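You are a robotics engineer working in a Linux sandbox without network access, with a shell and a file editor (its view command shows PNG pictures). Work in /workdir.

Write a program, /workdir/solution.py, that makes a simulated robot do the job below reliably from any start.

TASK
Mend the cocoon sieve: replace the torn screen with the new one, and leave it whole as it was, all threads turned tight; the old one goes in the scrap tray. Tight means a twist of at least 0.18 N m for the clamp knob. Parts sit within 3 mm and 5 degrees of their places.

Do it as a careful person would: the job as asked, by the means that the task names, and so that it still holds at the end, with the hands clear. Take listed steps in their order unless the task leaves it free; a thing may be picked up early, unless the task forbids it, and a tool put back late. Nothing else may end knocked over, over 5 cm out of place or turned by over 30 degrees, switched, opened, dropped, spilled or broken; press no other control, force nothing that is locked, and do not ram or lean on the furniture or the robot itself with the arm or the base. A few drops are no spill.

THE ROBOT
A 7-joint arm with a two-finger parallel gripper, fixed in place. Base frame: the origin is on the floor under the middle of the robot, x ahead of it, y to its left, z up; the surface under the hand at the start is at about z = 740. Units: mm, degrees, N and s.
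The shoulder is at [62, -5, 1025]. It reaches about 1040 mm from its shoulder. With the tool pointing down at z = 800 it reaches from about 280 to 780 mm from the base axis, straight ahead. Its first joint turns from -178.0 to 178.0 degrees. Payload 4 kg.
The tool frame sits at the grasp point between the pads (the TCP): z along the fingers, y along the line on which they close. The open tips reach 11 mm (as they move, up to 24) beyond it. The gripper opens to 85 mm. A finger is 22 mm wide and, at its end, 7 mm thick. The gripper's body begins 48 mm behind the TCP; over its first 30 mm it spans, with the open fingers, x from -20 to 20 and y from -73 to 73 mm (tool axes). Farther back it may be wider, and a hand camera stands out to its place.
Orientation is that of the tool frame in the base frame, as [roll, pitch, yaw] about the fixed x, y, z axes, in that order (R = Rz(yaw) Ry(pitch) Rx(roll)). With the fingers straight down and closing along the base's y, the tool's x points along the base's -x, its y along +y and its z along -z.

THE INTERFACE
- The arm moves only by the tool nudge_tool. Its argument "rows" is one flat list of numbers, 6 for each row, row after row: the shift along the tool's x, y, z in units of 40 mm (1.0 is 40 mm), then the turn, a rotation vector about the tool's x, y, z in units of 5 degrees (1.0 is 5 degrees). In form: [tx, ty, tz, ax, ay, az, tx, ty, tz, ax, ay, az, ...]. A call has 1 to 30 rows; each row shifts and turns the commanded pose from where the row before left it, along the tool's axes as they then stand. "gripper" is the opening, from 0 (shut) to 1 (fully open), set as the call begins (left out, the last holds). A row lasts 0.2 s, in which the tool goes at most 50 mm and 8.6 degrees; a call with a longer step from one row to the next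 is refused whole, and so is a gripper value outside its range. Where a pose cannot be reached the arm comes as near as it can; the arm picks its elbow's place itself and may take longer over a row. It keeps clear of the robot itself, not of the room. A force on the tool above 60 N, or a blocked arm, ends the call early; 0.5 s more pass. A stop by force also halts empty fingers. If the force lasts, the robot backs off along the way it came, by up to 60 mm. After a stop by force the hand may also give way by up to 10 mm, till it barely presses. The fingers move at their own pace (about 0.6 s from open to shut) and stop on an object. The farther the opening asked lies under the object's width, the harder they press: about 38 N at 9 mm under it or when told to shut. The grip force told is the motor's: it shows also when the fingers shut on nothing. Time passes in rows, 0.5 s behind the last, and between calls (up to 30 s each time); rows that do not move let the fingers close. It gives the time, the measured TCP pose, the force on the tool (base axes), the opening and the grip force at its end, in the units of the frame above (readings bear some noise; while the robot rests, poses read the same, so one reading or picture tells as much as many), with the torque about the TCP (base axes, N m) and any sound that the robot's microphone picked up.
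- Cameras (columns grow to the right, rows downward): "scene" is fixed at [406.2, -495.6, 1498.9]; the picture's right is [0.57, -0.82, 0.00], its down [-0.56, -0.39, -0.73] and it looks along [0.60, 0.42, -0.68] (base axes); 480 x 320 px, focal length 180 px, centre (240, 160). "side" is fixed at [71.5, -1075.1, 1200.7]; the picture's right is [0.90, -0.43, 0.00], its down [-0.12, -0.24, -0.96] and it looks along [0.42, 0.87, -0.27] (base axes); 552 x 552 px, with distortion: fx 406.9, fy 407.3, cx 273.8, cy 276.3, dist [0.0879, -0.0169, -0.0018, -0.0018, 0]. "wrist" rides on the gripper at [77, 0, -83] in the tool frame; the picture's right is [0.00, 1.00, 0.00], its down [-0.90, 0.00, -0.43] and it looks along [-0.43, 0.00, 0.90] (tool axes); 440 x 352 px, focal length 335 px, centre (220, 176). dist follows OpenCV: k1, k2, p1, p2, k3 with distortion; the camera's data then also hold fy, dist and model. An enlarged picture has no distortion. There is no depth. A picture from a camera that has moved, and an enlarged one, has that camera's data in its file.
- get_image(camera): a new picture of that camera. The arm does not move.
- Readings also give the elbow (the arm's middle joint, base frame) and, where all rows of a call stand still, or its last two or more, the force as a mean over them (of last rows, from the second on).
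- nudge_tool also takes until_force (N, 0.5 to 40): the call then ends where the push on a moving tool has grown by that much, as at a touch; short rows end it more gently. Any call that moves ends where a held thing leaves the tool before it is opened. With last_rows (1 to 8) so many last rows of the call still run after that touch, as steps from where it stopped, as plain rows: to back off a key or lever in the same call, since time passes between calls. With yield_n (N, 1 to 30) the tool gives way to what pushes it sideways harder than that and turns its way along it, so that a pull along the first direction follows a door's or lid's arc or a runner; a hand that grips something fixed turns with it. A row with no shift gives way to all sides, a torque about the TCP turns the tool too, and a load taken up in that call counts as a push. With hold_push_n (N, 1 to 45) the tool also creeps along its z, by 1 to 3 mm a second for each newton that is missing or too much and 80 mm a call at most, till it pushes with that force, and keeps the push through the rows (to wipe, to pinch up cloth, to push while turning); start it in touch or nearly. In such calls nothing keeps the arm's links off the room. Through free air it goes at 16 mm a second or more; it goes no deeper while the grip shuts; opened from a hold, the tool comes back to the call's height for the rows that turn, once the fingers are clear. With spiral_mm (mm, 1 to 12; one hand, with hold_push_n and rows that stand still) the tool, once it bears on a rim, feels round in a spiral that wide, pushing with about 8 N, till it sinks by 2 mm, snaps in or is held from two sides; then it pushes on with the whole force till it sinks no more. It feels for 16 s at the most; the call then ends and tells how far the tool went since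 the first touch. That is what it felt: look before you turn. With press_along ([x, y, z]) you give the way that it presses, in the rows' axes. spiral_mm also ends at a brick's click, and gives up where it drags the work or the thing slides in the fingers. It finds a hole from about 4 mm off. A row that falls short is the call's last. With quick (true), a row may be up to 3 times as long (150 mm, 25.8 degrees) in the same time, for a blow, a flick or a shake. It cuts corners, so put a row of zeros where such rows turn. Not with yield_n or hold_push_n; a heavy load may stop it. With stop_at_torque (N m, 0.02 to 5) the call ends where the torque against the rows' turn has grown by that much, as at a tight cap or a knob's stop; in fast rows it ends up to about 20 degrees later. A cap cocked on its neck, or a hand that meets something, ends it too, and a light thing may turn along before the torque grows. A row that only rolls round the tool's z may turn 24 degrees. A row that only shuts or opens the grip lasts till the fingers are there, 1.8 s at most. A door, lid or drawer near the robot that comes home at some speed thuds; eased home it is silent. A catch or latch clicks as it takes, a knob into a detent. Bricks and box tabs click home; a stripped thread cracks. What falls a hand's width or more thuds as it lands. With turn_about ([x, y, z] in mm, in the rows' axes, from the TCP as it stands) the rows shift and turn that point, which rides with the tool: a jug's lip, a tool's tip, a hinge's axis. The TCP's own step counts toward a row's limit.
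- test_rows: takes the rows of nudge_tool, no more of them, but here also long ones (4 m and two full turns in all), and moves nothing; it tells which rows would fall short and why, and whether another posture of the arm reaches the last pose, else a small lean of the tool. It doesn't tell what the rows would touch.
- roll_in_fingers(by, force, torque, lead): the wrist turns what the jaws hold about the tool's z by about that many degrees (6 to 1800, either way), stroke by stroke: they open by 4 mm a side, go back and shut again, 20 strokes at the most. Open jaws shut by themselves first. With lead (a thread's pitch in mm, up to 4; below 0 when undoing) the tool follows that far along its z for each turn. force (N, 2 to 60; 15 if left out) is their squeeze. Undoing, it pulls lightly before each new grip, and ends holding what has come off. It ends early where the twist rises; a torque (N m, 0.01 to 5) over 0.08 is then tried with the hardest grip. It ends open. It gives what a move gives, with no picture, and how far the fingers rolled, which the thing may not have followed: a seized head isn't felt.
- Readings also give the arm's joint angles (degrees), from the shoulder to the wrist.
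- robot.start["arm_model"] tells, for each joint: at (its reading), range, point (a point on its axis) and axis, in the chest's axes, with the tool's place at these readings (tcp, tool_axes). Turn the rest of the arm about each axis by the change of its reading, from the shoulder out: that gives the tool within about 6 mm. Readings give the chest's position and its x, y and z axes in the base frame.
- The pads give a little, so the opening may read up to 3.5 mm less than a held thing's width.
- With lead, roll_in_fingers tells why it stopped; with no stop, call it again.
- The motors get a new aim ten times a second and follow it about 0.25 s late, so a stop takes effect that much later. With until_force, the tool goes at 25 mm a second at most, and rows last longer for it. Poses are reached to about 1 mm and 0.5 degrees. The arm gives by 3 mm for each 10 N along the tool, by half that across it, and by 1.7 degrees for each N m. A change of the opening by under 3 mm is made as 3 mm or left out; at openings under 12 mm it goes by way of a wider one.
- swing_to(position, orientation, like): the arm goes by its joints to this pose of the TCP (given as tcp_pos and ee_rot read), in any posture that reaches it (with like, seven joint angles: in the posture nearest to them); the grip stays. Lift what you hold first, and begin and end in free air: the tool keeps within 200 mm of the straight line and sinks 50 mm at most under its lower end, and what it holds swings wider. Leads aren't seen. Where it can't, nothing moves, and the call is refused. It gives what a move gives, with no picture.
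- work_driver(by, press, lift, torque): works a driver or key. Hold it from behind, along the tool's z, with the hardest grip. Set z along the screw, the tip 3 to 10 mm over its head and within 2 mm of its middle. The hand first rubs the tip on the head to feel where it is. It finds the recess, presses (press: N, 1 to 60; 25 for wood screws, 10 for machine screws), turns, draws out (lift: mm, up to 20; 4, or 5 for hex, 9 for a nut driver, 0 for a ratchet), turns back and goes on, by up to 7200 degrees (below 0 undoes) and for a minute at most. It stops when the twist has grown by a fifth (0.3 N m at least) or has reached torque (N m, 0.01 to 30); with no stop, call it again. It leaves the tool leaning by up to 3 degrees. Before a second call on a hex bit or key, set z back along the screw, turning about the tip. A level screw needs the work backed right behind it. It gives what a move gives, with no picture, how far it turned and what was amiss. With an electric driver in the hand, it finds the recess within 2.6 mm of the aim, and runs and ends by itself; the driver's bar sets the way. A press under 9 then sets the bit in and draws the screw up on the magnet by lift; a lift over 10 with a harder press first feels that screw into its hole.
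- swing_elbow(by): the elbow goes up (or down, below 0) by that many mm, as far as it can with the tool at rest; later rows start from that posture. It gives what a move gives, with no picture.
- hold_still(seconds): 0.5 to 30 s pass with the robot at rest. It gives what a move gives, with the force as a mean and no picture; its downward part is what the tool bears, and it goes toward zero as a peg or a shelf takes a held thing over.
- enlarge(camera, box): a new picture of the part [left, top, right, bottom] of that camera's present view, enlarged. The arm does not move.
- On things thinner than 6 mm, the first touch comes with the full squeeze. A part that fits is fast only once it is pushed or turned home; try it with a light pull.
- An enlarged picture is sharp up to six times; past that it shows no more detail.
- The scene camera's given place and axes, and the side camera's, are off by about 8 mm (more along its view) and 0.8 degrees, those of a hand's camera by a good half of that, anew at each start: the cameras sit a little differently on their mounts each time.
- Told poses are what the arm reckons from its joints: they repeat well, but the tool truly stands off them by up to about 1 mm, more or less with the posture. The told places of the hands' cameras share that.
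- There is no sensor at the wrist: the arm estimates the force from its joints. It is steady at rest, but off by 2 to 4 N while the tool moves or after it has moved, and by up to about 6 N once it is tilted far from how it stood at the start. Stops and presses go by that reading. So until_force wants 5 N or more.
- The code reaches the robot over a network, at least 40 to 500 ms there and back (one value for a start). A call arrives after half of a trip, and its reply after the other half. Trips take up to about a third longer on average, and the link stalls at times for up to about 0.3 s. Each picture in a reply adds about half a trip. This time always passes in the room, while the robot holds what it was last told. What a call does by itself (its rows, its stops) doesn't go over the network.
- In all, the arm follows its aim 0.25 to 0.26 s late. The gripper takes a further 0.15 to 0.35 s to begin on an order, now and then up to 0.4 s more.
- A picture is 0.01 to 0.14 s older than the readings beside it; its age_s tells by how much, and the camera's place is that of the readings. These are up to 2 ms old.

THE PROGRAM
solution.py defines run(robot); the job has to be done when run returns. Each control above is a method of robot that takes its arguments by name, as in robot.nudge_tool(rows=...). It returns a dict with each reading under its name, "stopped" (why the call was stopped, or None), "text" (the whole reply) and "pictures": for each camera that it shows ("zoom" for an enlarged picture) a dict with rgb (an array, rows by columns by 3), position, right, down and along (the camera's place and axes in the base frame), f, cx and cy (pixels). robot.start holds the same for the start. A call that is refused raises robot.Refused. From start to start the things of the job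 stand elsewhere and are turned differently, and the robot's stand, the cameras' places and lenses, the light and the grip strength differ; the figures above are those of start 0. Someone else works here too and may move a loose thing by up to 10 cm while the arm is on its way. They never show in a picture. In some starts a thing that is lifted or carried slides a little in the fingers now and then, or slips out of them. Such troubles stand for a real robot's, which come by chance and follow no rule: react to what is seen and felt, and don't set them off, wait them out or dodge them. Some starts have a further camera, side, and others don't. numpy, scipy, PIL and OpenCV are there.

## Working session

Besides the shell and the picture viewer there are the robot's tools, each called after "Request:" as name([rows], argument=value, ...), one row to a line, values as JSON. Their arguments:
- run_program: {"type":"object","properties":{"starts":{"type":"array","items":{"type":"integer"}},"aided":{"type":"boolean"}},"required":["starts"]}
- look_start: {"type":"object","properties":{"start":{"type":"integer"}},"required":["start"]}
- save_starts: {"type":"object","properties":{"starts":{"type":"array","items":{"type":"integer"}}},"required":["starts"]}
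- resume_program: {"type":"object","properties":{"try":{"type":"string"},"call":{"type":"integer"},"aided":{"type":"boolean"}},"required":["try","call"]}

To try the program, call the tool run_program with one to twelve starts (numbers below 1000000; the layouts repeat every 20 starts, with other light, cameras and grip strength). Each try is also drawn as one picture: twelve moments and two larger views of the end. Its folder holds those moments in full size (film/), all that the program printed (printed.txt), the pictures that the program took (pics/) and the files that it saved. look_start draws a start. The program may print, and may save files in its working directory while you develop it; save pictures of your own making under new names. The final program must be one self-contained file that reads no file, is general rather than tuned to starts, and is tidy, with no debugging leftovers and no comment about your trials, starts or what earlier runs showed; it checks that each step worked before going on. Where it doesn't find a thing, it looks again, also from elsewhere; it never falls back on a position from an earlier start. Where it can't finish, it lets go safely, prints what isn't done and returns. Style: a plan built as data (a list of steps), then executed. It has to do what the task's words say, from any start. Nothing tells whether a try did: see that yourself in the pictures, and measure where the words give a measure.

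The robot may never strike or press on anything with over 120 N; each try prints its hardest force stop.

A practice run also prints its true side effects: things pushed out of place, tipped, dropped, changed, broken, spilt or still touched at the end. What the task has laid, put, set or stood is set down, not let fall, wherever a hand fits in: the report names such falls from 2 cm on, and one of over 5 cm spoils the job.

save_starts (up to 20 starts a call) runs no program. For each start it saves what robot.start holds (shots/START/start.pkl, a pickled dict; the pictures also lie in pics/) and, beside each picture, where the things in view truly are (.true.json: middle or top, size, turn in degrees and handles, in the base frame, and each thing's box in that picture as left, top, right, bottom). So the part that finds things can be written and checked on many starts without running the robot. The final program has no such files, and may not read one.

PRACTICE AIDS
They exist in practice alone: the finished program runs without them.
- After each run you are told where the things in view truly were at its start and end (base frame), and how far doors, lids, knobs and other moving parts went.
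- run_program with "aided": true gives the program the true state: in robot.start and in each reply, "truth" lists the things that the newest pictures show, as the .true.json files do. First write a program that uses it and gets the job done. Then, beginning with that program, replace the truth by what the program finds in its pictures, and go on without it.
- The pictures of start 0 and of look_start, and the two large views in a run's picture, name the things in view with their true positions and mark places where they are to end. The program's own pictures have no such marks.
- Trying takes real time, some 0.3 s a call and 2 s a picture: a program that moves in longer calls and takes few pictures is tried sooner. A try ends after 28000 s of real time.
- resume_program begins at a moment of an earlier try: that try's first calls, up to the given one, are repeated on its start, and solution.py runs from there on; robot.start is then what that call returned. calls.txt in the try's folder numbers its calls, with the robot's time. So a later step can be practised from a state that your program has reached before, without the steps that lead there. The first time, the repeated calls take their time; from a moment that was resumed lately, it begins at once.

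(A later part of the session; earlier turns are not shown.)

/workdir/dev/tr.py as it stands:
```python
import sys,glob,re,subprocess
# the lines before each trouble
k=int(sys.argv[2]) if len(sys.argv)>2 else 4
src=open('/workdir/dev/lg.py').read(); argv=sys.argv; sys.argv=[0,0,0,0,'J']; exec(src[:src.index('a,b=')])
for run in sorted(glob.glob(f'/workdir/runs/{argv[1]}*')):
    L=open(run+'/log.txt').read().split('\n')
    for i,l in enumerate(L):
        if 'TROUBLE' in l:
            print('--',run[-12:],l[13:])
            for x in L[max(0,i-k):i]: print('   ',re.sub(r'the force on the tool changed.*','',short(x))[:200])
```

```bash
cd /workdir && cat src/g_job.py
```

```text
# ---------------------------------------------------------------- the job

PITCH, THREAD = 1.0, 6.0                    # a knob's pitch, and the length that it runs on its stud
TIGHT = 0.3                                 # N m
UNDO, DO_UP = -60, 60                       # the wrist's roll at which a stroke begins
UPRIGHT, LEANS = (0,), (0, 20, 40, 55, 65)
TRIES = 4


class Job(Bench):
    """The steps of the repair. Each takes up the work from wherever a mishap left it."""

    # ---- gripping and letting go

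    def close_on(self, tool, grasp, part):
        """From above a part, reach down and grip it."""
        self.arm.go(shift(0, 0, 20) @ tool, step=25)
        if self.arm.feel(tool) > 3:
            raise Trouble(f"the fingers met something on the way to the {part.name}")
        if abs(self.arm.grip(0) - grasp.thickness) > 4:
            raise Trouble(f"the fingers missed the {part.name}")

    def look_over(self, part, grasp):
        """Hover over a grasp, far enough back to see a screen's end, and see just where the part is."""
        back = 90 if grasp.thickness == WALL and not grasp.lean else 0
        self.travel(shift(0, 0, 70) @ self.place_of(part) @ grasp.tool @ shift(-back), gripper=grasp.opening / 85)
        return self.locate(part)

    def take(self, part, grasp):
        """Go to a part, see where it is and grip it."""
        if grasp is None:
            raise Trouble(f"the {part.name} is out of reach")
        tool = self.look_over(part, grasp) @ grasp.tool
        self.close_on(tool, grasp, part)
        self.held, self.grasp = part, grasp
        self.in_hand = shift(*carry(inv(self.arm.pose), tool[:3, 3]) * [1, 0, 1]) @ inv(grasp.tool)

    def lift(self, height):
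        part = self.held
        if self.arm.feel(shift(0, 0, height) @ self.arm.pose, step=5, force=8):
            raise Trouble(f"the {part.name} does not lift")
        if part in self.fitted:
            self.fitted.remove(part)
        self.loose.pop(part, None)

    def check_hold(self):
        """See just how the held part sits in the fingers."""
        part, view = self.held, self.look()
        give = np.array([4, 0.3, 0.5, 0, 0, 0] if part in KNOBS else [4, 0.5, 3, 0.02, 0.1, 0.3])
        pose, agreement = max((self.eye.fit(part, [view], view.tool @ self.in_hand, give, spans)
                               for spans in ((4, 2, 1.5), (16, 8, 4, 2, 1.5))), key=lambda fit: fit[1])
        if agreement < 0.5 or norm((pose - view.tool @ self.in_hand)[:3, 3]) > 2.5:
            raise Trouble(f"the {part.name} has slid in the fingers")
        self.in_hand = inv(view.tool) @ pose

    def let_go(self):
        self.arm.grip(self.grasp.opening)
        self.held = None
        self.arm.try_go(shift(0, 0, 30) @ self.arm.pose, step=15)

    def set_down(self, pose):
        """Lower the held part to this pose, till what is under it takes its weight."""
        part, tool = self.held, pose @ inv(self.in_hand)
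        self.travel(shift(0, 0, 45) @ tool)
        if self.arm.feel(shift(0, 0, 3) @ tool, step=5) > 18:
            raise Trouble(f"something is in the way of the {part.name}")
        if not self.arm.reading["stopped"]:
            self.arm.feel(shift(0, 0, -1.5) @ tool, step=1, force=5)
        self.loose[part] = pose
        self.let_go()
        self.look_over(part, self.grasp)

    def park(self):
        """Lay the held part on the table. A knob leaves the large places to the screens that come after it."""
        kept = {}
        if self.held in KNOBS and TORN in self.fitted:
            for part in (FRAME, YELLOW, GREEN):
                grasp, _ = self.best_grasp(wall_grasps(), self.seat(part))
                kept[part] = self.find_room(part, grasp, self.seat(part), kept)
        self.set_down(self.find_room(self.held, self.grasp, self.arm.pose @ self.in_hand, kept))

    def pick_up(self, part, leans, *goals):
        """Take a part from the table, in a grasp that will also do at its goal."""
        self.take(part, self.best_grasp(grasps_of(part, leans), self.loose[part], *goals)[0])
        self.lift(30)

    def fetch(self, part):
        """Move a part to where the upright hand can take it, unless it lies so already."""
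        if self.best_grasp(grasps_of(part), self.loose[part], self.seat(part))[0] is None:
            self.pick_up(part, LEANS)
            self.park()

    # ---- the sieve as a whole

    def slide_sieve(self, goal):
        """Slide the closed sieve along the table to this pose."""
        if np.any([footprint(shift(*share * (goal - self.pan)[:3, 3]) @ self.pan, PAN.half, 0) & self.taken(self.loose, 0)
                   for share in np.linspace(0.25, 1, 4)]):
            raise Trouble("something lies in the sieve's way")
        move = goal @ inv(self.pan)
        grasps = [grasp for grasp in wall_grasps() if min(self.arm.leeway(move @ self.seat(FRAME) @ grasp.tool)) > 10]
        self.take(FRAME, self.best_grasp(grasps, self.seat(FRAME))[0])
        self.held = None
        free = self.arm.drag(goal @ inv(self.pan) @ self.arm.pose)
        self.note(FRAME, self.arm.pose @ self.in_hand)
        self.let_go()
        self.look_over(FRAME, self.grasp)
        if not free:
            raise Trouble("the sieve does not slide")

    def draw_in(self):
        """Draw the sieve nearer if the hand cannot stand upright over both knobs."""
        inward = self.arm.point(-1, self.arm.polar(self.pan[:3, 3])[1], 0) - self.arm.point(0, 0, 0)
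        shifts = [shift(*length * inward) for length in range(0, 500, 5)]
        spare = np.array([min(self.arm.leeway(one @ self.seat(knob) @ knob_grasp(0).tool)[0] for knob in KNOBS)
                          for one in shifts])
        if spare[0] < 28:
            self.slide_sieve(shifts[np.argmax(spare > 40)] @ self.pan)

    def put_back(self):
        """Slide the sieve back to where it stood, if the work has moved it."""
        def astray():
            studs = [[STUD_X, 0, 0], [-STUD_X, 0, 0]]
            return norm(carry(self.pan, studs) - carry(self.home, studs), axis=1).max()

        self.look_over(FRAME, self.best_grasp(wall_grasps(), self.seat(FRAME))[0])
        for _ in range(3):
            if astray() > 2:
                self.slide_sieve(self.home)
        if astray() > 20:
            raise Trouble("the sieve is not back in its place")

    # ---- knobs

    def over_knob(self, knob, roll):
        """The tool's pose that grips a knob which is screwed home, with the wrist rolled so far."""
        seat = self.seat(knob)
        return seat @ knob_grasp(self.arm.polar(seat[:3, 3])[1] + roll - yaw_of(seat)).tool

    def gauge(self, knob, roll):
        """See a knob on its stud from two sides. Returns the tool's pose that grips it, and its height over its seat."""
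        views, seat = [], self.seat(knob)
        for one in (roll - 180 * np.sign(roll), roll):
            self.travel(shift(0, 0, 54) @ self.over_knob(knob, one), gripper=(2 * KNOB_R + 16) / 85)
            views.append(self.look())
        first = self.sight(knob, views[-1:], shift(0, 0, THREAD / 2) @ seat, give=LEVEL * [1, 1, 10, 0, 0, 0])
        pose, agreement = self.eye.fit(knob, views, seat if first is None else first, np.array([5, 5, 5, 0, 0, 0]), (14, 7, 3, 1.5))
        if agreement < 0.5:
            raise Trouble(f"the {knob.name} is not where it should be")
        offset = pose[:3, 3] - seat[:3, 3]
        return shift(*offset) @ self.over_knob(knob, roll), offset[2]

    def wind(self, knob, sense, **options):
        """Turn the gripped knob along its thread, stroke by stroke, till it comes off or is tight."""
        turned, lowest = 0.0, self.over_knob(knob, 0)[2, 3] + 2
        while not self.arm.call("roll_in_fingers", by=sense * 720, lead=sense * PITCH, **options):
            turned += max(abs(self.arm.reading["fingers rolled"]), 180)
            if turned > 360 * (THREAD + 3) / PITCH:
                raise Trouble(f"the {knob.name} does not follow its thread")
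            x, y, z = self.arm.pose[:3, 3]      # keep the hand upright and its finger tips off the frame
            self.arm.go(hand([x, y, max(z, lowest)], heading_of(self.arm.pose)))

    def unscrew(self, knob):
        """Undo a knob till it comes off its stud, and lay it on the table."""
        if knob in self.loose:
            return
        self.draw_in()
        self.grasp = knob_grasp(0)
        self.close_on(self.gauge(knob, UNDO)[0], self.grasp, knob)
        self.wind(knob, -1, force=30)
        if abs(self.arm.opening - self.grasp.thickness) > 4:
            raise Trouble(f"the {knob.name} has not come off")
        self.held, self.in_hand = knob, inv(self.grasp.tool)
        self.arm.grip(0)
        self.lift(15)
        self.park()

    def set_on_stud(self, knob):
        """Bring a knob from the table to the start of its thread."""
        self.fetch(knob)
        self.pick_up(knob, UPRIGHT)
        self.in_hand = self.in_hand @ self.grasp.tool @ inv(knob_grasp(0).tool)
        self.grasp = knob_grasp(0)
        heading = heading_of(self.over_knob(knob, DO_UP))
        across = heading + wrap(yaw_of(self.pan) + 90 - heading, 180)      # so that both ends of the frame show
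        self.travel(hand(self.seat(FRAME)[:3, 3] + [0, 0, 115], across))
        self.locate(FRAME)
        self.travel(shift(0, 0, STUD_PIN + 15) @ self.over_knob(knob, DO_UP))
        self.check_hold()
        start = shift(0, 0, THREAD) @ self.over_knob(knob, DO_UP) @ inv(self.in_hand @ self.grasp.tool)
        self.arm.feel(shift(0, 0, 2) @ start, step=1.5)
        for search in ({}, {"spiral_mm": 3}):
            if self.arm.pose[2, 3] > start[2, 3] + 4:
                self.arm.send(np.zeros((5, 6)), hold_push_n=8, **search)
                self.arm.send([[0, 0, -2, 0, 0, 0]] * 2, until_force=12)
        aim, play = self.arm.centre(self.arm.pose, 2.5)
        if play > 3.5:
            raise Trouble(f"the {knob.name} does not go onto its stud")
        start[:2, 3] = aim[:2, 3]
        self.arm.feel(shift(0, 0, -1) @ start, step=1.5)
        self.fitted.append(knob)

    def screw_on(self, knob):
        """Run a knob down its stud till it is tight."""
        self.draw_in()
        self.grasp = knob_grasp(0)
        if knob in self.fitted:
            self.close_on(self.gauge(knob, DO_UP)[0], self.grasp, knob)
        else:
            self.set_on_stud(knob)
        self.held, self.in_hand = knob, inv(self.grasp.tool)
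        self.wind(knob, 1, force=20, torque=TIGHT)
        if self.arm.opening < KNOB_R:
            raise Trouble(f"the {knob.name} has left the fingers")
        self.let_go()
        if self.gauge(knob, DO_UP)[1] > 1.5:
            raise Trouble(f"the {knob.name} is not home")

    # ---- screens

    def slip_on(self, part):
        """Wiggle the held screen onto the studs' pins, centre it on them by feel, and lower it onto its seat."""
        tips = STUD_TOP + part.height - seat_height(part)
        self.travel(shift(0, 0, tips + 18) @ self.seat(part) @ inv(self.in_hand))
        self.check_hold()
        tool = self.seat(part) @ inv(self.in_hand)
        wiggle = [shift(*carry(turn("z", 137.5 * index), [1.3, 0, tips + height])) @ tool
                  for index, height in enumerate(np.arange(1.5, -3, -0.35))]
        aim = shift(0, 0, tips - 7) @ tool
        self.arm.go(shift(0, 0, tips + 3) @ tool, *wiggle, aim, step=1.6, until_force=15)
        for _ in range(5):
            aim, _ = self.arm.centre(aim, 3.5)
            tool[:2, 3] = aim[:2, 3]
            if not self.arm.feel(shift(0, 0, -STUD_PIN) @ aim, step=1.5):
                self.arm.feel(shift(0, 0, -1.5) @ tool, step=4, force=12)
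                high = (self.arm.pose - tool)[2, 3]     # it may be down all the same, if it has shifted in the fingers
                if high < 3 or high < 12 and self.sight(part, [self.look()], self.seat(part), 6) is not None:
                    return
            self.arm.go(aim, step=4, until_force=30)
        raise Trouble(f"the {part.name} sticks on the studs")

    def take_off(self, part):
        self.take(part, self.best_grasp(wall_grasps(), self.seat(part))[0])
        self.lift(STUD_TOP + part.height - seat_height(part) + 8)

    def remove(self, part):
        """Lift the frame or a screen off the studs and lay it on the table."""
        if part in self.fitted:
            self.take_off(part)
            self.park()

    def scrap(self, part):
        """Lay a screen in the scrap tray."""
        def place(end=0):
            return self.loose[TRAY] @ flat(0, 0, TRAY_FLOOR + part.height - TRAY.height, end)

        def in_tray():
            return part in self.loose and np.all(abs(carry(inv(place()), self.loose[part][:3, 3])[:2]) < 30)

        self.overlook(TRAY)
        if in_tray():
            return
        if part in self.fitted:
            self.take_off(part)
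            if min(self.strain(place(end), self.grasp) for end in (0, 180)) == np.inf:
                self.park()
        if not self.held:
            self.pick_up(part, LEANS, same_way(place(), self.loose[part]))
        self.set_down(min(place(0), place(180), key=lambda pose: self.strain(pose, self.grasp)))
        self.overlook(TRAY)
        if not in_tray():
            raise Trouble(f"the {part.name} is not in the tray")

    def put_on(self, part):
        """Lower a screen or the frame over the studs onto the sieve."""
        if part not in self.fitted:
            self.fetch(part)
            self.pick_up(part, UPRIGHT, self.seat(part))
            beside = self.seat(part) @ self.grasp.tool @ shift(5, 125 * np.sign(self.in_hand[1, 3]))
            self.travel(self.arm.raised(beside, self.table + CLEAR))     # where the camera sees the sieve past the screen
            self.check_hold()
            self.locate(self.top)
            self.slip_on(part)
            self.fitted.append(part)
            self.let_go()
        self.look_over(part, self.grasp)

    # ---- mishaps

    def is_seated(self, part):
        try:
            self.gauge(part, 90) if part in KNOBS else self.look_over(part, self.grasp)
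        except Trouble:
            return False
        return True

    def free_hand(self):
        """Lay down what the hand still holds, or find out whether what it lost lies on its seat."""
        part = self.held
        if part is None:
            if self.arm.reading["grasp_force"] > 1:
                self.arm.grip(min(self.arm.opening + 16, 85))
        elif abs(self.arm.grip(0) - self.grasp.thickness) > 4:
            last = self.arm.pose @ self.in_hand
            self.held = None
            self.fitted = [other for other in self.fitted if other is not part]
            self.loose.pop(part, None)
            if norm((last - self.seat(part))[:2, 3]) < 15 and self.is_seated(part):
                self.fitted.append(part)
            else:
                self.loose[part] = last
        elif part in self.fitted or part in self.loose:
            over = (self.arm.pose @ self.in_hand - self.place_of(part))[2, 3]
            self.arm.feel(shift(0, 0, -over - 1.5) @ self.arm.pose)
            self.let_go()
        elif self.arm.feel(self.arm.raised(self.arm.pose, self.table + CLEAR), step=5, force=20):
            raise Trouble(f"the {part.name} does not lift")
        else:
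            self.park()

    def attempt(self, step, *parts):
        """Do a step. After a mishap, free the hand, look over the table and go at it again."""
        for count in range(TRIES):
            try:
                if count:
                    self.free_hand()
                    self.survey()
                elif self.arm.twist > 40:
                    self.arm.straighten(self.table + HIGH)
                step(self, *parts)
                return True
            except Trouble as trouble:
                print(f"Trouble: {trouble}.")
        return False

    def stand_clear(self):
        self.arm.go(self.arm.raised(self.arm.pose, self.table + CLEAR + 80))

    def give_up(self):
        """Put down what the hand holds, right under it if there is no better place, and stand clear."""
        with suppress(Trouble):
            self.free_hand()
        with suppress(Trouble):
            if self.held:
                self.arm.feel(shift(0, 0, self.table - self.arm.pose[2, 3]) @ self.arm.pose, step=5)
                self.let_go()
            self.stand_clear()


PLAN = [
    (Job.survey,), (Job.touch_table,), (Job.calibrate,), (Job.draw_in,), (Job.fetch, NEW),
    (Job.unscrew, KNOBS[0]), (Job.unscrew, KNOBS[1]),
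    (Job.remove, FRAME), (Job.remove, YELLOW), (Job.remove, GREEN), (Job.scrap, TORN),
    (Job.put_on, NEW), (Job.put_on, GREEN), (Job.put_on, YELLOW), (Job.put_on, FRAME),
    (Job.screw_on, KNOBS[0]), (Job.screw_on, KNOBS[1]), (Job.put_back,), (Job.stand_clear,),
]


def describe(step, *parts):
    return " ".join([step.__name__.replace("_", " "), *(part.name for part in parts)])


def run(robot):
    job = Job(robot)
    for index, step in enumerate(PLAN):
        if not job.attempt(*step):
            job.give_up()
            print("Not done:", ", ".join(describe(*left) for left in PLAN[index:]))
            return
    print("The sieve is mended.")
```

```bash
cd /workdir && cat dev/tail.py dev/build.py dev/edit.py dev/pics.py dev/st.py; ls runs | tail -20; python3 dev/tr.py 026 5
```

```text
# ================= development harness
import pickle, time as _time, traceback, base64, zlib, sys as _sys
np.set_printoptions(precision=2, suppress=True, linewidth=250)
PARTS = {p.name: p for p in (FRAME, YELLOW, GREEN, TORN, NEW, TRAY, PAN, KNOB_PAIR, *KNOBS)}
class _P(pickle.Pickler):
    def persistent_id(s, o):
        return o.name if isinstance(o, Part) else ('G', o.tool.tolist(), float(o.thickness), float(o.lean)) if isinstance(o, Grasp) else None
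class _U(pickle.Unpickler):
    def persistent_load(s, n): return PARTS[n] if isinstance(n, str) else Grasp(np.array(n[1]), *n[2:])
def _dump(o):
    import io; f = io.BytesIO(); _P(f).dump(o); return zlib.compress(f.getvalue())
def _load(b):
    import io; return _U(io.BytesIO(zlib.decompress(b))).load()
LOG = []
def log(*a):
    LOG.append(' '.join(str(x) for x in a))
def _callers():
    f = _sys._getframe(2); out = []
    while f:
        if isinstance(f.f_locals.get('self'), Job) and f.f_code.co_name not in ('g', 'attempt'): out.append(f.f_code.co_name)
        f = f.f_back
    return '<'.join(out[:4])
_ti = Exception.__init__
def _tinit(self, *a): _ti(self, *a); log('!!!! TROUBLE', *a)
Trouble.__init__ = _tinit
class Spy:
    def __init__(s, robot):
        s._r = robot; s.start = robot.start; s.Refused = robot.Refused; s.n = 0; s.meta = []; s.truth = {}; s.job = None
    def __getattr__(s, name):
        def call(**kw):
            r = getattr(s._r, name)(**kw); s.n += 1
            k = dict(kw)
            if 'rows' in k:
                rows = np.reshape(k.pop('rows'), (-1, 6)); k['n'] = len(rows); k['sum'] = (rows.sum(0) * [40, 40, 40, 5, 5, 5]).round(1).tolist()
            if 'gripper' in k: k['gripper'] = round(float(k['gripper']) * 85)
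            k = {a: (round(float(b), 2) if isinstance(b, (float, np.floating)) else b) for a, b in k.items()}
            if r.get('pictures'):
                j = s.job
                s.meta.append(dict(n=s.n, tag=_callers(), kw=kw, opening=j.arm.opening, truth=r.get('truth'), held=j.held.name if j.held else None, in_hand=j.in_hand, pan=j.pan, table=j.table, mount=j.eye.mount, colour=j.eye.table_colour, stack=[p.name for p in j.fitted], loose={p.name: v for p, v in j.loose.items()}))
                tr = []
                for t in r.get('truth') or []:
                    if 'centre' in t and any(w in t['name'] for w in ('screen', 'clamp', 'pan', 'tray')):
                        v = (t['name'], *t['centre'], t['yaw'], t.get('tilt'))
                        if v not in s.truth: s.truth[v] = 1; tr.append(' '.join(str(x) for x in v))
                log(f'#{s.n} pic{len(s.meta) - 1}', _callers(), k if name != 'get_image' else '', ('TRUTH ' + '; '.join(tr)) if tr else '')
            elif 'tcp_pos' in r:
                extra = [x[:160] for x in r['text'].split('\n') if not x.startswith(('time', 'tcp_pos', 'ee_rot', 'force:', 'moment', 'width', 'grasp_f', 'joint', 'elbow', 'chest', 'mean force', 'stopped in row'))]
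                log(f'#{s.n} t{r["time"]}', _callers(), name if name != 'nudge_tool' else '', k, r['tcp_pos'], r['ee_rot'], 'F', r['force'], 'M', r['moment'], 'w', r['width'], 'J', [round(x) for x in r['joint angles']], ('STOP ' + r["stopped"][:200]) if r['stopped'] else '', extra or '')
            else: log(f'#{s.n}', name, k, r['text'][:300])
            return r
        return call
def _wrap(cls, name, fmt):
    f = getattr(cls, name)
    def g(self, *a, **k):
        r = f(self, *a, **k); log('     ', name, fmt(self, a, r)); return r
    g.__name__ = name
    setattr(cls, name, g)
def _pp(p): return 'None' if p is None else f'{p[:3, 3]} yaw {yaw_of(p):.2f} tilt {change_of(inv(flat(0, 0, 0, yaw_of(p))) @ p)[3:5]}'
_wrap(Eye, 'fit', lambda s, a, r: f'{a[0].name} {_pp(r[0])} q {r[1]:.2f}')
_wrap(Eye, 'spot', lambda s, a, r: f'{a[0].name} {_pp(r[0])} s {r[1]:.2f}')
_wrap(Eye, 'calibrate', lambda s, a, r: f'{_pp(r)} mount {change_of(inv(MOUNT) @ s.mount)}')
_wrap(Job, 'check_hold', lambda s, a, r: f'slid {change_of(s.grasp.tool @ s.in_hand)}' if s.held else '')
_wrap(Job, 'gauge', lambda s, a, r: f'rise {r[1]:.2f}')
_fp = Arm.centre
def _fpl(self, aim, *a):
    r = _fp(self, aim, *a); log('      centre', change_of(inv(aim) @ r[0])[:2], 'play', round(r[1], 1), 'res', change_of(inv(r[0]) @ self.pose)[:2]); return r
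Arm.centre = _fpl
_go = Arm.try_go
def _tg(self, *goals, **k):
    r = _go(self, *goals, **k); e = self.pose[:3, 3] - goals[-1][:3, 3]
    if 'slip_on' in _callers2(): log('      err', e, change_of(self.pose @ inv(goals[-1]))[3:])
    return r
def _callers2():
    f = _sys._getframe(1); out = []
    while f: out.append(f.f_code.co_name); f = f.f_back
    return out
Arm.try_go = _tg
SKIP = ('robot', 'arm', 'eye', 'survey_views')
def _state(job): return _dump(({k: v for k, v in vars(job).items() if k not in SKIP}, vars(job.eye)))
def _finish(spy, states):
    open('log.txt', 'w').write('\n'.join(LOG) + '\n')
    pickle.dump(dict(meta=spy.meta, states=states), open('meta.pkl', 'wb'))
def run(robot):
    if 'arm_model' not in robot.start: robot.start['arm_model'] = ARM_MODEL
    spy = Spy(robot); job = spy.job = Job(spy); states = {}; first = 0
    if RESUME:
        first, blob = RESUME; a, b = _load(base64.b64decode(blob)); vars(job).update(a); vars(job.eye).update(b)
    try:
        if 'experiment' in globals(): return experiment(job, first)
        for i, (step, *args) in enumerate(PLAN):
            if i < first: continue
            if i >= LAST: break
            states[i] = (spy.n, _state(job)); log(f'==== step {i} after call {spy.n}', step.__name__, [getattr(a, 'name', a) for a in args])
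            if not job.attempt(step, *args): job.give_up(); raise Trouble('gave up at step %d' % i)
            states[i + 1] = (spy.n, _state(job))
            if 'after' in globals(): after(job, i)
        print('DONE')
    except Exception as e:
        log(traceback.format_exc()); print('FAILED', repr(e)[:200])
    finally:
        _finish(spy, states)
import sys,glob,pickle,base64,argparse
ap=argparse.ArgumentParser();ap.add_argument('--resume');ap.add_argument('--step',type=int);ap.add_argument('--last',type=int,default=999);ap.add_argument('--extra');ap.add_argument('--final',action='store_true')
a=ap.parse_args()
src=''.join(open(f).read() for f in sorted(glob.glob('/workdir/src/*.py')))
if not a.final:
    res=None
    if a.resume:
        n,blob=pickle.load(open(f'/workdir/runs/{a.resume}/meta.pkl','rb'))['states'][a.step]
        res=(a.step,base64.b64encode(blob).decode());print('resume at call (within that try)',n)
    am=pickle.load(open('/workdir/shots/0/start.pkl','rb'))['arm_model']
    import numpy as np; src+='\nARM_MODEL='+repr({k:np.asarray(v).tolist() for k,v in am.items()})
    src+=f'\nRESUME={res!r}\nLAST={a.last}\n'+open('/workdir/dev/tail.py').read()
    if a.extra: src+=open(a.extra).read()
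open('/workdir/solution.py','w').write(src);compile(src,'solution.py','exec')

def sub(path,a,b):
    s=open(path).read(); assert a in s,(path,a); open(path,'w').write(s.replace(a,b))
def between(path,a,b,new):
    s=open(path).read(); i=s.index(a); j=s.index(b,i) if b else len(s); open(path,'w').write(s[:i]+new+s[j:])
H,P,C,A,G,B,J=['/workdir/src/'+f+'.py' for f in 'a_head b_parts c_eye d_arm e_grasp f_bench g_job'.split()]
import sys,glob,json,pickle,numpy as np,cv2,time
sys.path.insert(0,'/workdir/dev')
from show import sheet,label
exec(''.join(open(f).read() for f in sorted(glob.glob('/workdir/src/*.py'))))
np.set_printoptions(precision=2,suppress=True,linewidth=200)
class Run:
    def __init__(s,run):
        s.M=pickle.load(open(f'/workdir/runs/{run}/meta.pkl','rb'))['meta']
        f=sorted(glob.glob(f'/workdir/runs/{run}/pics/*.png'),key=lambda x:int(x.split('/')[-1].split('_')[0]))
        s.files=f[-len(s.M):] if s.M else []
    def bgr(s,i): return cv2.imread(s.files[i])
    def pic(s,i):
        d=json.load(open(s.files[i][:-4]+'.json')); d['rgb']=s.bgr(i)[...,::-1]; return d
    def view(s,i,eye=None):
        m=s.M[i]
        if eye is None: eye=Eye(); eye.mount=m['mount']; eye.table_colour=m['colour']
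        return View(eye,s.pic(i),m['opening'])
def draw(view,part,pose,k=2,tracer=None,span=3):
    im=cv2.resize(view.rgb[...,::-1].astype(np.uint8),None,fx=k,fy=k,interpolation=cv2.INTER_CUBIC)
    im[cv2.resize(view.open,None,fx=k,fy=k,interpolation=cv2.INTER_NEAREST)==0,2]=90
    e=(tracer or trace_part)(view,part,pose,span)
    for p in view.project(carry(pose,e.points)): cv2.circle(im,tuple(int(v) for v in (p+.5)*k),1,(255,0,255),-1)
    for p,m in zip(e.pixels,e.misses(pose)):
        cv2.circle(im,tuple(int(v) for v in (p+.5)*k),1,(0,255,0) if abs(m)<.5 else (0,0,255),-1)
    return im
PARTS = {p.name: p for p in (FRAME, YELLOW, GREEN, TORN, NEW, TRAY, PAN, KNOB_PAIR, *KNOBS)}
if __name__=='__main__':
    ims=[]
    for a in sys.argv[3:]:
        r,idx=a.split(':');R=Run(r)
        ims+=[label(R.bgr(i),f"{r[4:]} {i} {R.M[i]['tag'][:30]}") for i in eval('['+idx+']')]
    sheet(ims,int(sys.argv[1]),'/workdir/v.png',float(sys.argv[2]))
import sys,glob,pickle
exec(''.join(open(f).read() for f in sorted(glob.glob('/workdir/src/*.py'))))
_t=open('/workdir/dev/tail.py').read(); exec(_t[:_t.index('LOG = []')])
def job_at(run,step):
    class R: start=pickle.load(open('/workdir/shots/0/start.pkl','rb')); Refused=KeyError
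    j=Job(R); a,b=_load(pickle.load(open(f'/workdir/runs/{run}/meta.pkl','rb'))['states'][step][1]); vars(j).update(a); vars(j.eye).update(b); return j
019_start79
020_start62
021_start62
022_start62
023_start62
024_start62
025_start62
025_start68
025_start71
025_start76
025_start79
025_start80
026_start81
026_start83
026_start84
026_start85
026_start86
026_start87
026_start89
026_start90
-- /026_start83 the fingers met something on the way to the green screen
    #192 pic39 look
    spot green screen 391.43 288.37 761.89 yaw 3.26 s 0.42
    fit green screen 391.03 287.73 761.78 yaw 3.24 tilt 0. -0. q 1.00
    #193 close_on n5 89.2 0.2 50.8 0 0 -0.1 407.0 340.5 792.6 180 0.1 3.1 F -0.7 -0.6 0.4 M -0.04 -0.18 -0.12 w 24.0 J 40 42 -7 97 7 41 -47
    #194 close_on uf 6.0 n7 -0.9 0.8 20 0 0.1 -0.1 405.7 340 779.6 -179.9 0 3.1 F 0 -0.9 1.2 M 0.07 -0.03 -0.14 w 24.0 J 40 43 -7 98 7 39 -47 STOP stopped in row 7: 
-- /026_start87 the green screen does not lift
    fit green screen 563.48 50.69 827.61 yaw 9.06 tilt 0. -0. q 0.99
    #129 close_on n5 90.8 0.1 49.8 0 0.2 0.1 574.5 103.7 858.4 180 0 9.2 F -1.4 -0.3 0.5 M -0.02 -0.23 -0.05 w 23.9 J -6 44 -31 85 25 58 -22
    #130 close_on uf 6.0 n7 -1.2 -0.4 19.8 0 0 0.1 572.7 104.4 838.5 -180 -0.2 9.2 F -0.1 -0.2 1.9 M 0.08 -0.06 0.07 w 23.9 J -6 45 -30 86 26 55 -22
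    #131 close_on g 0 n1 0 0 0 0 0 0 572.7 104.3 838.8 179.9 -0.2 9.1 F 0 -1.0 1.3 M 0.2 -0.05 0.03 w 8.0 J -6 45 -30 86 26 55 -22
    #132 lift uf 8 n16 0.3 0.1 -80 0 0 0 573.2 104.1 871.2 -180 -0.2 9.2 F 0.5 -0.2 -1.4 M 0.11 0.01 -0.13 w 0 J -7 43 -32 84 25 60 -22 STOP stopped in row 7: the held thing left the tool; the commanded p
-- /026_start87 the yellow screen has slid in the fingers
    #237 lift uf 8 n6 0.1 0.1 -30 0 0 0 578.2 -78.9 803.4 179.9 -0.2 9.3 F -0.5 0.5 -2.8 M -0.01 0.01 -0.17 w 8.0 J -6 44 5 89 -5 47 22
    #238 travel n6 30.3 -55.2 -141.4 0.1 -0.2 0.3 599.2 -19.7 944.0 179.9 0.2 9.1 F 0.3 -1.5 -0.4 M 0.16 0 0.04 w 8.0 J 2 36 6 75 -4 70 14
    #239 pic55 look
    fit yellow screen 592.55 -73.46 925.87 yaw 8.88 q 0.40
    fit yellow screen 592.62 -73.56 925.56 yaw 8.94 q 0.40
-- /026_start87 something is in the way of the yellow screen
    !!!! TROUBLE the yellow screen has slid in the fingers
    #240 free_hand g 0 n1 0 0 0 0 0 0 599.3 -19.7 944.1 -180 0.2 9.1 F 0.4 -0.8 -0.7 M 0.06 0.05 0.03 w 8.0 J 1 36 6 75 -4 69 14
    #241 free_hand uf 20 n1 0 0 -0.7 0 0 0 599.5 -19.8 944.6 -180 0.2 9.1 F 0.5 -0.6 -0.8 M 0.04 0.04 0.03 w 8.0 J 1 36 6 75 -4 70 14
    #242 travel n13 -241.5 158.4 127.4 -0.1 0.2 -45.0 453.7 -291.0 817.3 -179.9 0.2 53.7 F 0.6 -1.1 -1.0 M 0.24 0.11 0.13 w 8.0 J -38 40 -2 96 2 45 89
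    #243 set_down uf 6.0 n9 -0.6 1.6 41.7 -0.1 0.2 -0.4 454.3 -291.9 814.1 -179.9 0 54.0 F -0.5 1.4 -2.0 M -0.14 0.08 -0.09 w 8.0 J -38 40 -2 95 2 45 89 STOP stopped in row 3: 
-- /026_start87 something is in the way of the yellow screen
    !!!! TROUBLE something is in the way of the yellow screen
    #244 free_hand g 0 n1 0 0 0 0 0 0 454.2 -291.8 813.8 -179.9 0.1 54.1 F -0.2 1.3 -2.1 M -0.13 0.13 -0.08 w 8.0 J -38 40 -2 95 2 45 89
    #245 free_hand uf 20 n27 -0.2 -0.2 -131.0 0 0 0 453.4 -291.8 945.3 -179.9 0.1 54.1 F -0.3 0.3 -3.1 M -0.01 -0.06 -0.11 w 8.0 J -39 30 -3 86 2 64 89
    #246 travel n4 0.3 1.4 127.7 -0.1 0.1 0 455.2 -292.0 817.8 -180 0.1 54.1 F 0.3 0.2 -1.4 M 0.02 0.2 0.01 w 8.0 J -38 40 -3 95 3 45 88
    #247 set_down uf 6.0 n9 -0.7 -0.3 42.2 0 0.1 0 454.8 -292.2 811.2 -180 0 54.0 F -0.9 1.1 -1.6 M -0.1 -0.01 0.03 w 8.0 J -38 40 -3 96 3 44 88 STOP stopped in row 3: 
-- /026_start87 something is in the way of the yellow screen
    !!!! TROUBLE something is in the way of the yellow screen
    #248 free_hand g 0 n1 0 0 0 0 0 0 454.8 -292.3 811.5 -180 -0.1 53.9 F -0.3 1.0 0 M -0.16 0.17 -0.01 w 8.0 J -39 40 -3 95 3 44 88
    #249 free_hand uf 20 n27 0.2 0 -133.3 0 0 0 455.0 -292.1 945.1 180 -0.4 54.0 F -0.2 0.2 -3.7 M -0.11 0 -0.17 w 8.0 J -40 30 -4 86 2 64 89
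    #250 travel n4 -1.0 -0.1 127.5 0 -0.4 0 454.6 -293.4 817.1 -180 0 54.0 F -0.2 -0.7 0 M 0.18 0.03 0.05 w 8.0 J -39 40 -4 95 3 45 88
    #251 set_down uf 6.0 n9 0.8 -0.6 41.5 0 0 0 454.7 -292.8 806.7 179.8 0.3 54.0 F 0.3 -0.5 -1.6 M 0.25 0.21 0.05 w 8.0 J -39 41 -4 96 4 43 87 STOP stopped in row 5: 
-- /026_start87 something is in the way of the yellow screen
    !!!! TROUBLE something is in the way of the yellow screen
    #252 free_hand g 0 n1 0 0 0 0 0 0 454.8 -292.9 807.0 179.7 0.3 54.0 F 0.3 -0.6 -1.6 M 0.26 0.2 0.05 w 8.0 J -39 41 -4 96 4 43 87
    #253 free_hand uf 20 n28 -0.7 0.7 -137.8 0 0 0 454.6 -293.1 944.8 179.9 0.3 54.0 F 0.8 -0.1 -3.2 M 0.05 0.15 -0.1 w 8.0 J -40 30 -5 86 3 64 88
    #254 travel n4 1.0 -0.5 127.2 0.1 0.3 0 454.5 -292.3 817.6 -179.8 -0.2 54.0 F 0 0.1 -1.0 M 0.07 0.1 -0.06 w 8.0 J -40 40 -5 95 4 46 88
    #255 set_down uf 6.0 n9 -0.1 0.3 42.0 -0.2 -0.2 0 455.3 -293.0 797.7 179.9 0.1 54.1 F 0.3 0.1 -1.3 M 0.03 0.06 -0.07 w 8.0 J -39 42 -4 96 4 42 87 STOP stopped in row 6: 
-- /026_start87 gave up at step 13
    !!!! TROUBLE something is in the way of the yellow screen
    #256 give_up uf 6.0 n12 0.1 -0.1 57.9 0 0 0 455.6 -292.8 780.4 180 0.1 54.2 F -0.7 -0.1 -1.6 M 0 0.02 -0.06 w 8.0 J -39 44 -4 96 5 40 87 STOP stopped in row 6: 
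    #257 let_go g 24 n1 0 0 0 0 0 0 454.9 -292.6 780.2 180 0.1 54.2 F 0.2 -0.7 -0.7 M 0.1 0.13 -0.08 w 24.3 J -39 44 -4 96 5 40 87
    #258 let_go n2 -0.1 0 -30 0 0 0 454.3 -293.0 810.2 179.9 0.1 54.1 F -1.4 -0.4 -1.7 M -0.01 -0.25 -0.09 w 24.3 J -40 40 -5 96 4 44 87
    #259 stand_clear n6 -0.4 0.4 -214.6 0 0 0 454.5 -293.7 1025.0 179.9 0.1 54.2 F -0.7 0.7 -0.6 M -0.16 -0.05 0.05 w 24.3 J -41 26 -6 76 3 77 89
-- /026_start89 the first clamp knob has left the fingers
    #291 wind roll_in_fingers by: 720 lead: 1.0 force: 20 torque: 0.3 511.3 92.3 892.8 179.6 -0.2 -109.3 F -0.3 -1.5 0.7 M 0.21 0.05 -0.14 w 40.8 J 34 32 34 97 -21 57 -102 fingers rolled: 720 strokes: 6
    #292 wind n1 0 0 -2.5 0.4 -0.2 0 511.2 92.4 895.0 -179.9 -0.3 -109.3 F 0.8 -1.0 -0.5 M 0.2 0.23 -0.12 w 40.8 J 34 32 34 98 -20 57 -102
    #293 wind roll_in_fingers by: 720 lead: 1.0 force: 20 torque: 0.3 511.2 92.7 894.0 -179.2 -0.3 -109.4 F 0.1 -1.6 0.8 M 0.25 0.05 -0.19 w 41.2 J 34 32 34 98 -20 56 -102 fingers rolled: 720 strokes: 6
    #294 wind n1 0 0 -1.3 -0.8 -0.3 0 511.3 92.6 895.1 -179.8 -0.3 -109.4 F 0 -2.0 0.8 M 0.35 0.07 -0.19 w 41.2 J 34 32 34 98 -20 56 -102
    #295 wind roll_in_fingers by: 720 lead: 1.0 force: 20 torque: 0.3 545.3 85.1 893.6 179.8 0.3 -81.6 F -0.3 -1.1 0.1 M 0.14 0.2 -0.25 w 0 J 26 35 25 91 -17 59 -77 STOP the grip shut on nothing fingers r
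-- /026_start89 not found: first clamp knob
    spot clamp frame 444. 24. 866.1 yaw 24.00 s 0.70
    spot scrap tray 705. 150. 775.1 yaw 93.00 s 0.88
    spot second clamp knob 330. -120. 755.1 yaw 0.00 s 0.92
    spot torn screen 708. 150. 762.1 yaw 93.00 s 0.82
    spot first clamp knob 681. 90. 755.1 yaw 0.00 s 0.36
-- /026_start89 not found: first clamp knob
    spot clamp frame 444. 24. 866.1 yaw 24.00 s 0.73
    spot scrap tray 705. 150. 775.1 yaw 93.00 s 0.89
    spot second clamp knob 330. -120. 755.1 yaw 0.00 s 0.92
    spot torn screen 708. 150. 762.1 yaw 93.00 s 0.82
    spot first clamp knob 681. 90. 755.1 yaw 0.00 s 0.36
-- /026_start89 not found: first clamp knob
    spot clamp frame 444. 24. 866.1 yaw 24.00 s 0.74
    spot scrap tray 705. 150. 775.1 yaw 93.00 s 0.90
    spot second clamp knob 330. -120. 755.1 yaw 0.00 s 0.92
    spot torn screen 708. 150. 762.1 yaw 93.00 s 0.82
    spot first clamp knob 681. 90. 755.1 yaw 0.00 s 0.37
-- /026_start89 gave up at step 15
    spot second clamp knob 330. -120. 755.1 yaw 0.00 s 0.92
    spot torn screen 708. 150. 762.1 yaw 93.00 s 0.82
    spot first clamp knob 681. 90. 755.1 yaw 0.00 s 0.37
    !!!! TROUBLE not found: first clamp knob
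    #405 stand_clear n1 0 0 0 0 0 0 441.7 219.7 1120.9 -179.9 -9.6 29.8 F 1.2 -2.3 0.6 M 0.28 0.21 -0.22 w 84.8 J 30 10 0 82 0 78 0
-- /026_start90 the new screen sticks on the studs
    centre 0.53 1.77 play 7.1 res -0.64 1.8
    #204 slip_on uf 6.0 n9 0.7 -1.8 12.1 -0.3 0.5 0.1 591.9 -267.3 899.9 -179.6 0 -45.1 F 2.1 -0.1 -8.5 M 0.54 -0.28 -0.19 w 8.7 J -14 47 27 66 -21 72 -5 STOP stopped in row 9: 
    err 1.58 -0.73 7.87 0.23 -0.34 -0.13
    #205 slip_on uf 30 n2 -1.6 0.6 -4.1 -0.4 -0.1 -0.1 588.7 -266.6 903.4 -179.7 -0.3 -44.7 F 1.9 -0.6 -10 M 0.56 -0.37 -0.22 w 8.7 J -14 46 27 67 -20 71 -4
    err -1.62 -0.03 -0.63 -0.06 -0.48 0.27
-- /026_start90 the fingers missed the new screen
    spot new screen 438.35 -539.65 761.9 yaw 0.00 s 0.33
    fit new screen 437.73 -539.32 762.12 yaw -0.03 q 1.00
    #234 close_on n5 87.3 0.1 49.3 0.1 -0.4 0.1 455.3 -489.6 793.0 -179.9 0.3 0 F -1.8 -1.5 0.5 M 0.15 -0.2 0.04 w 23.9 J -54 58 -6 61 5 62 48
    #235 close_on uf 6.0 n7 0.5 -1.2 20 -0.1 0.3 0 456.3 -487.9 772.9 -179.9 0.2 0.1 F -0.5 -1.5 0.6 M 0.06 -0.09 0.12 w 23.9 J -53 59 -5 62 6 60 48
    #236 close_on g 0 n1 0 0 0 0 0 0 456.2 -487.8 773.1 179.7 0 0.1 F 0.5 -1.7 1.0 M 0.2 0.14 0.19 w 0 J -53 59 -5 63 6 59 48
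```

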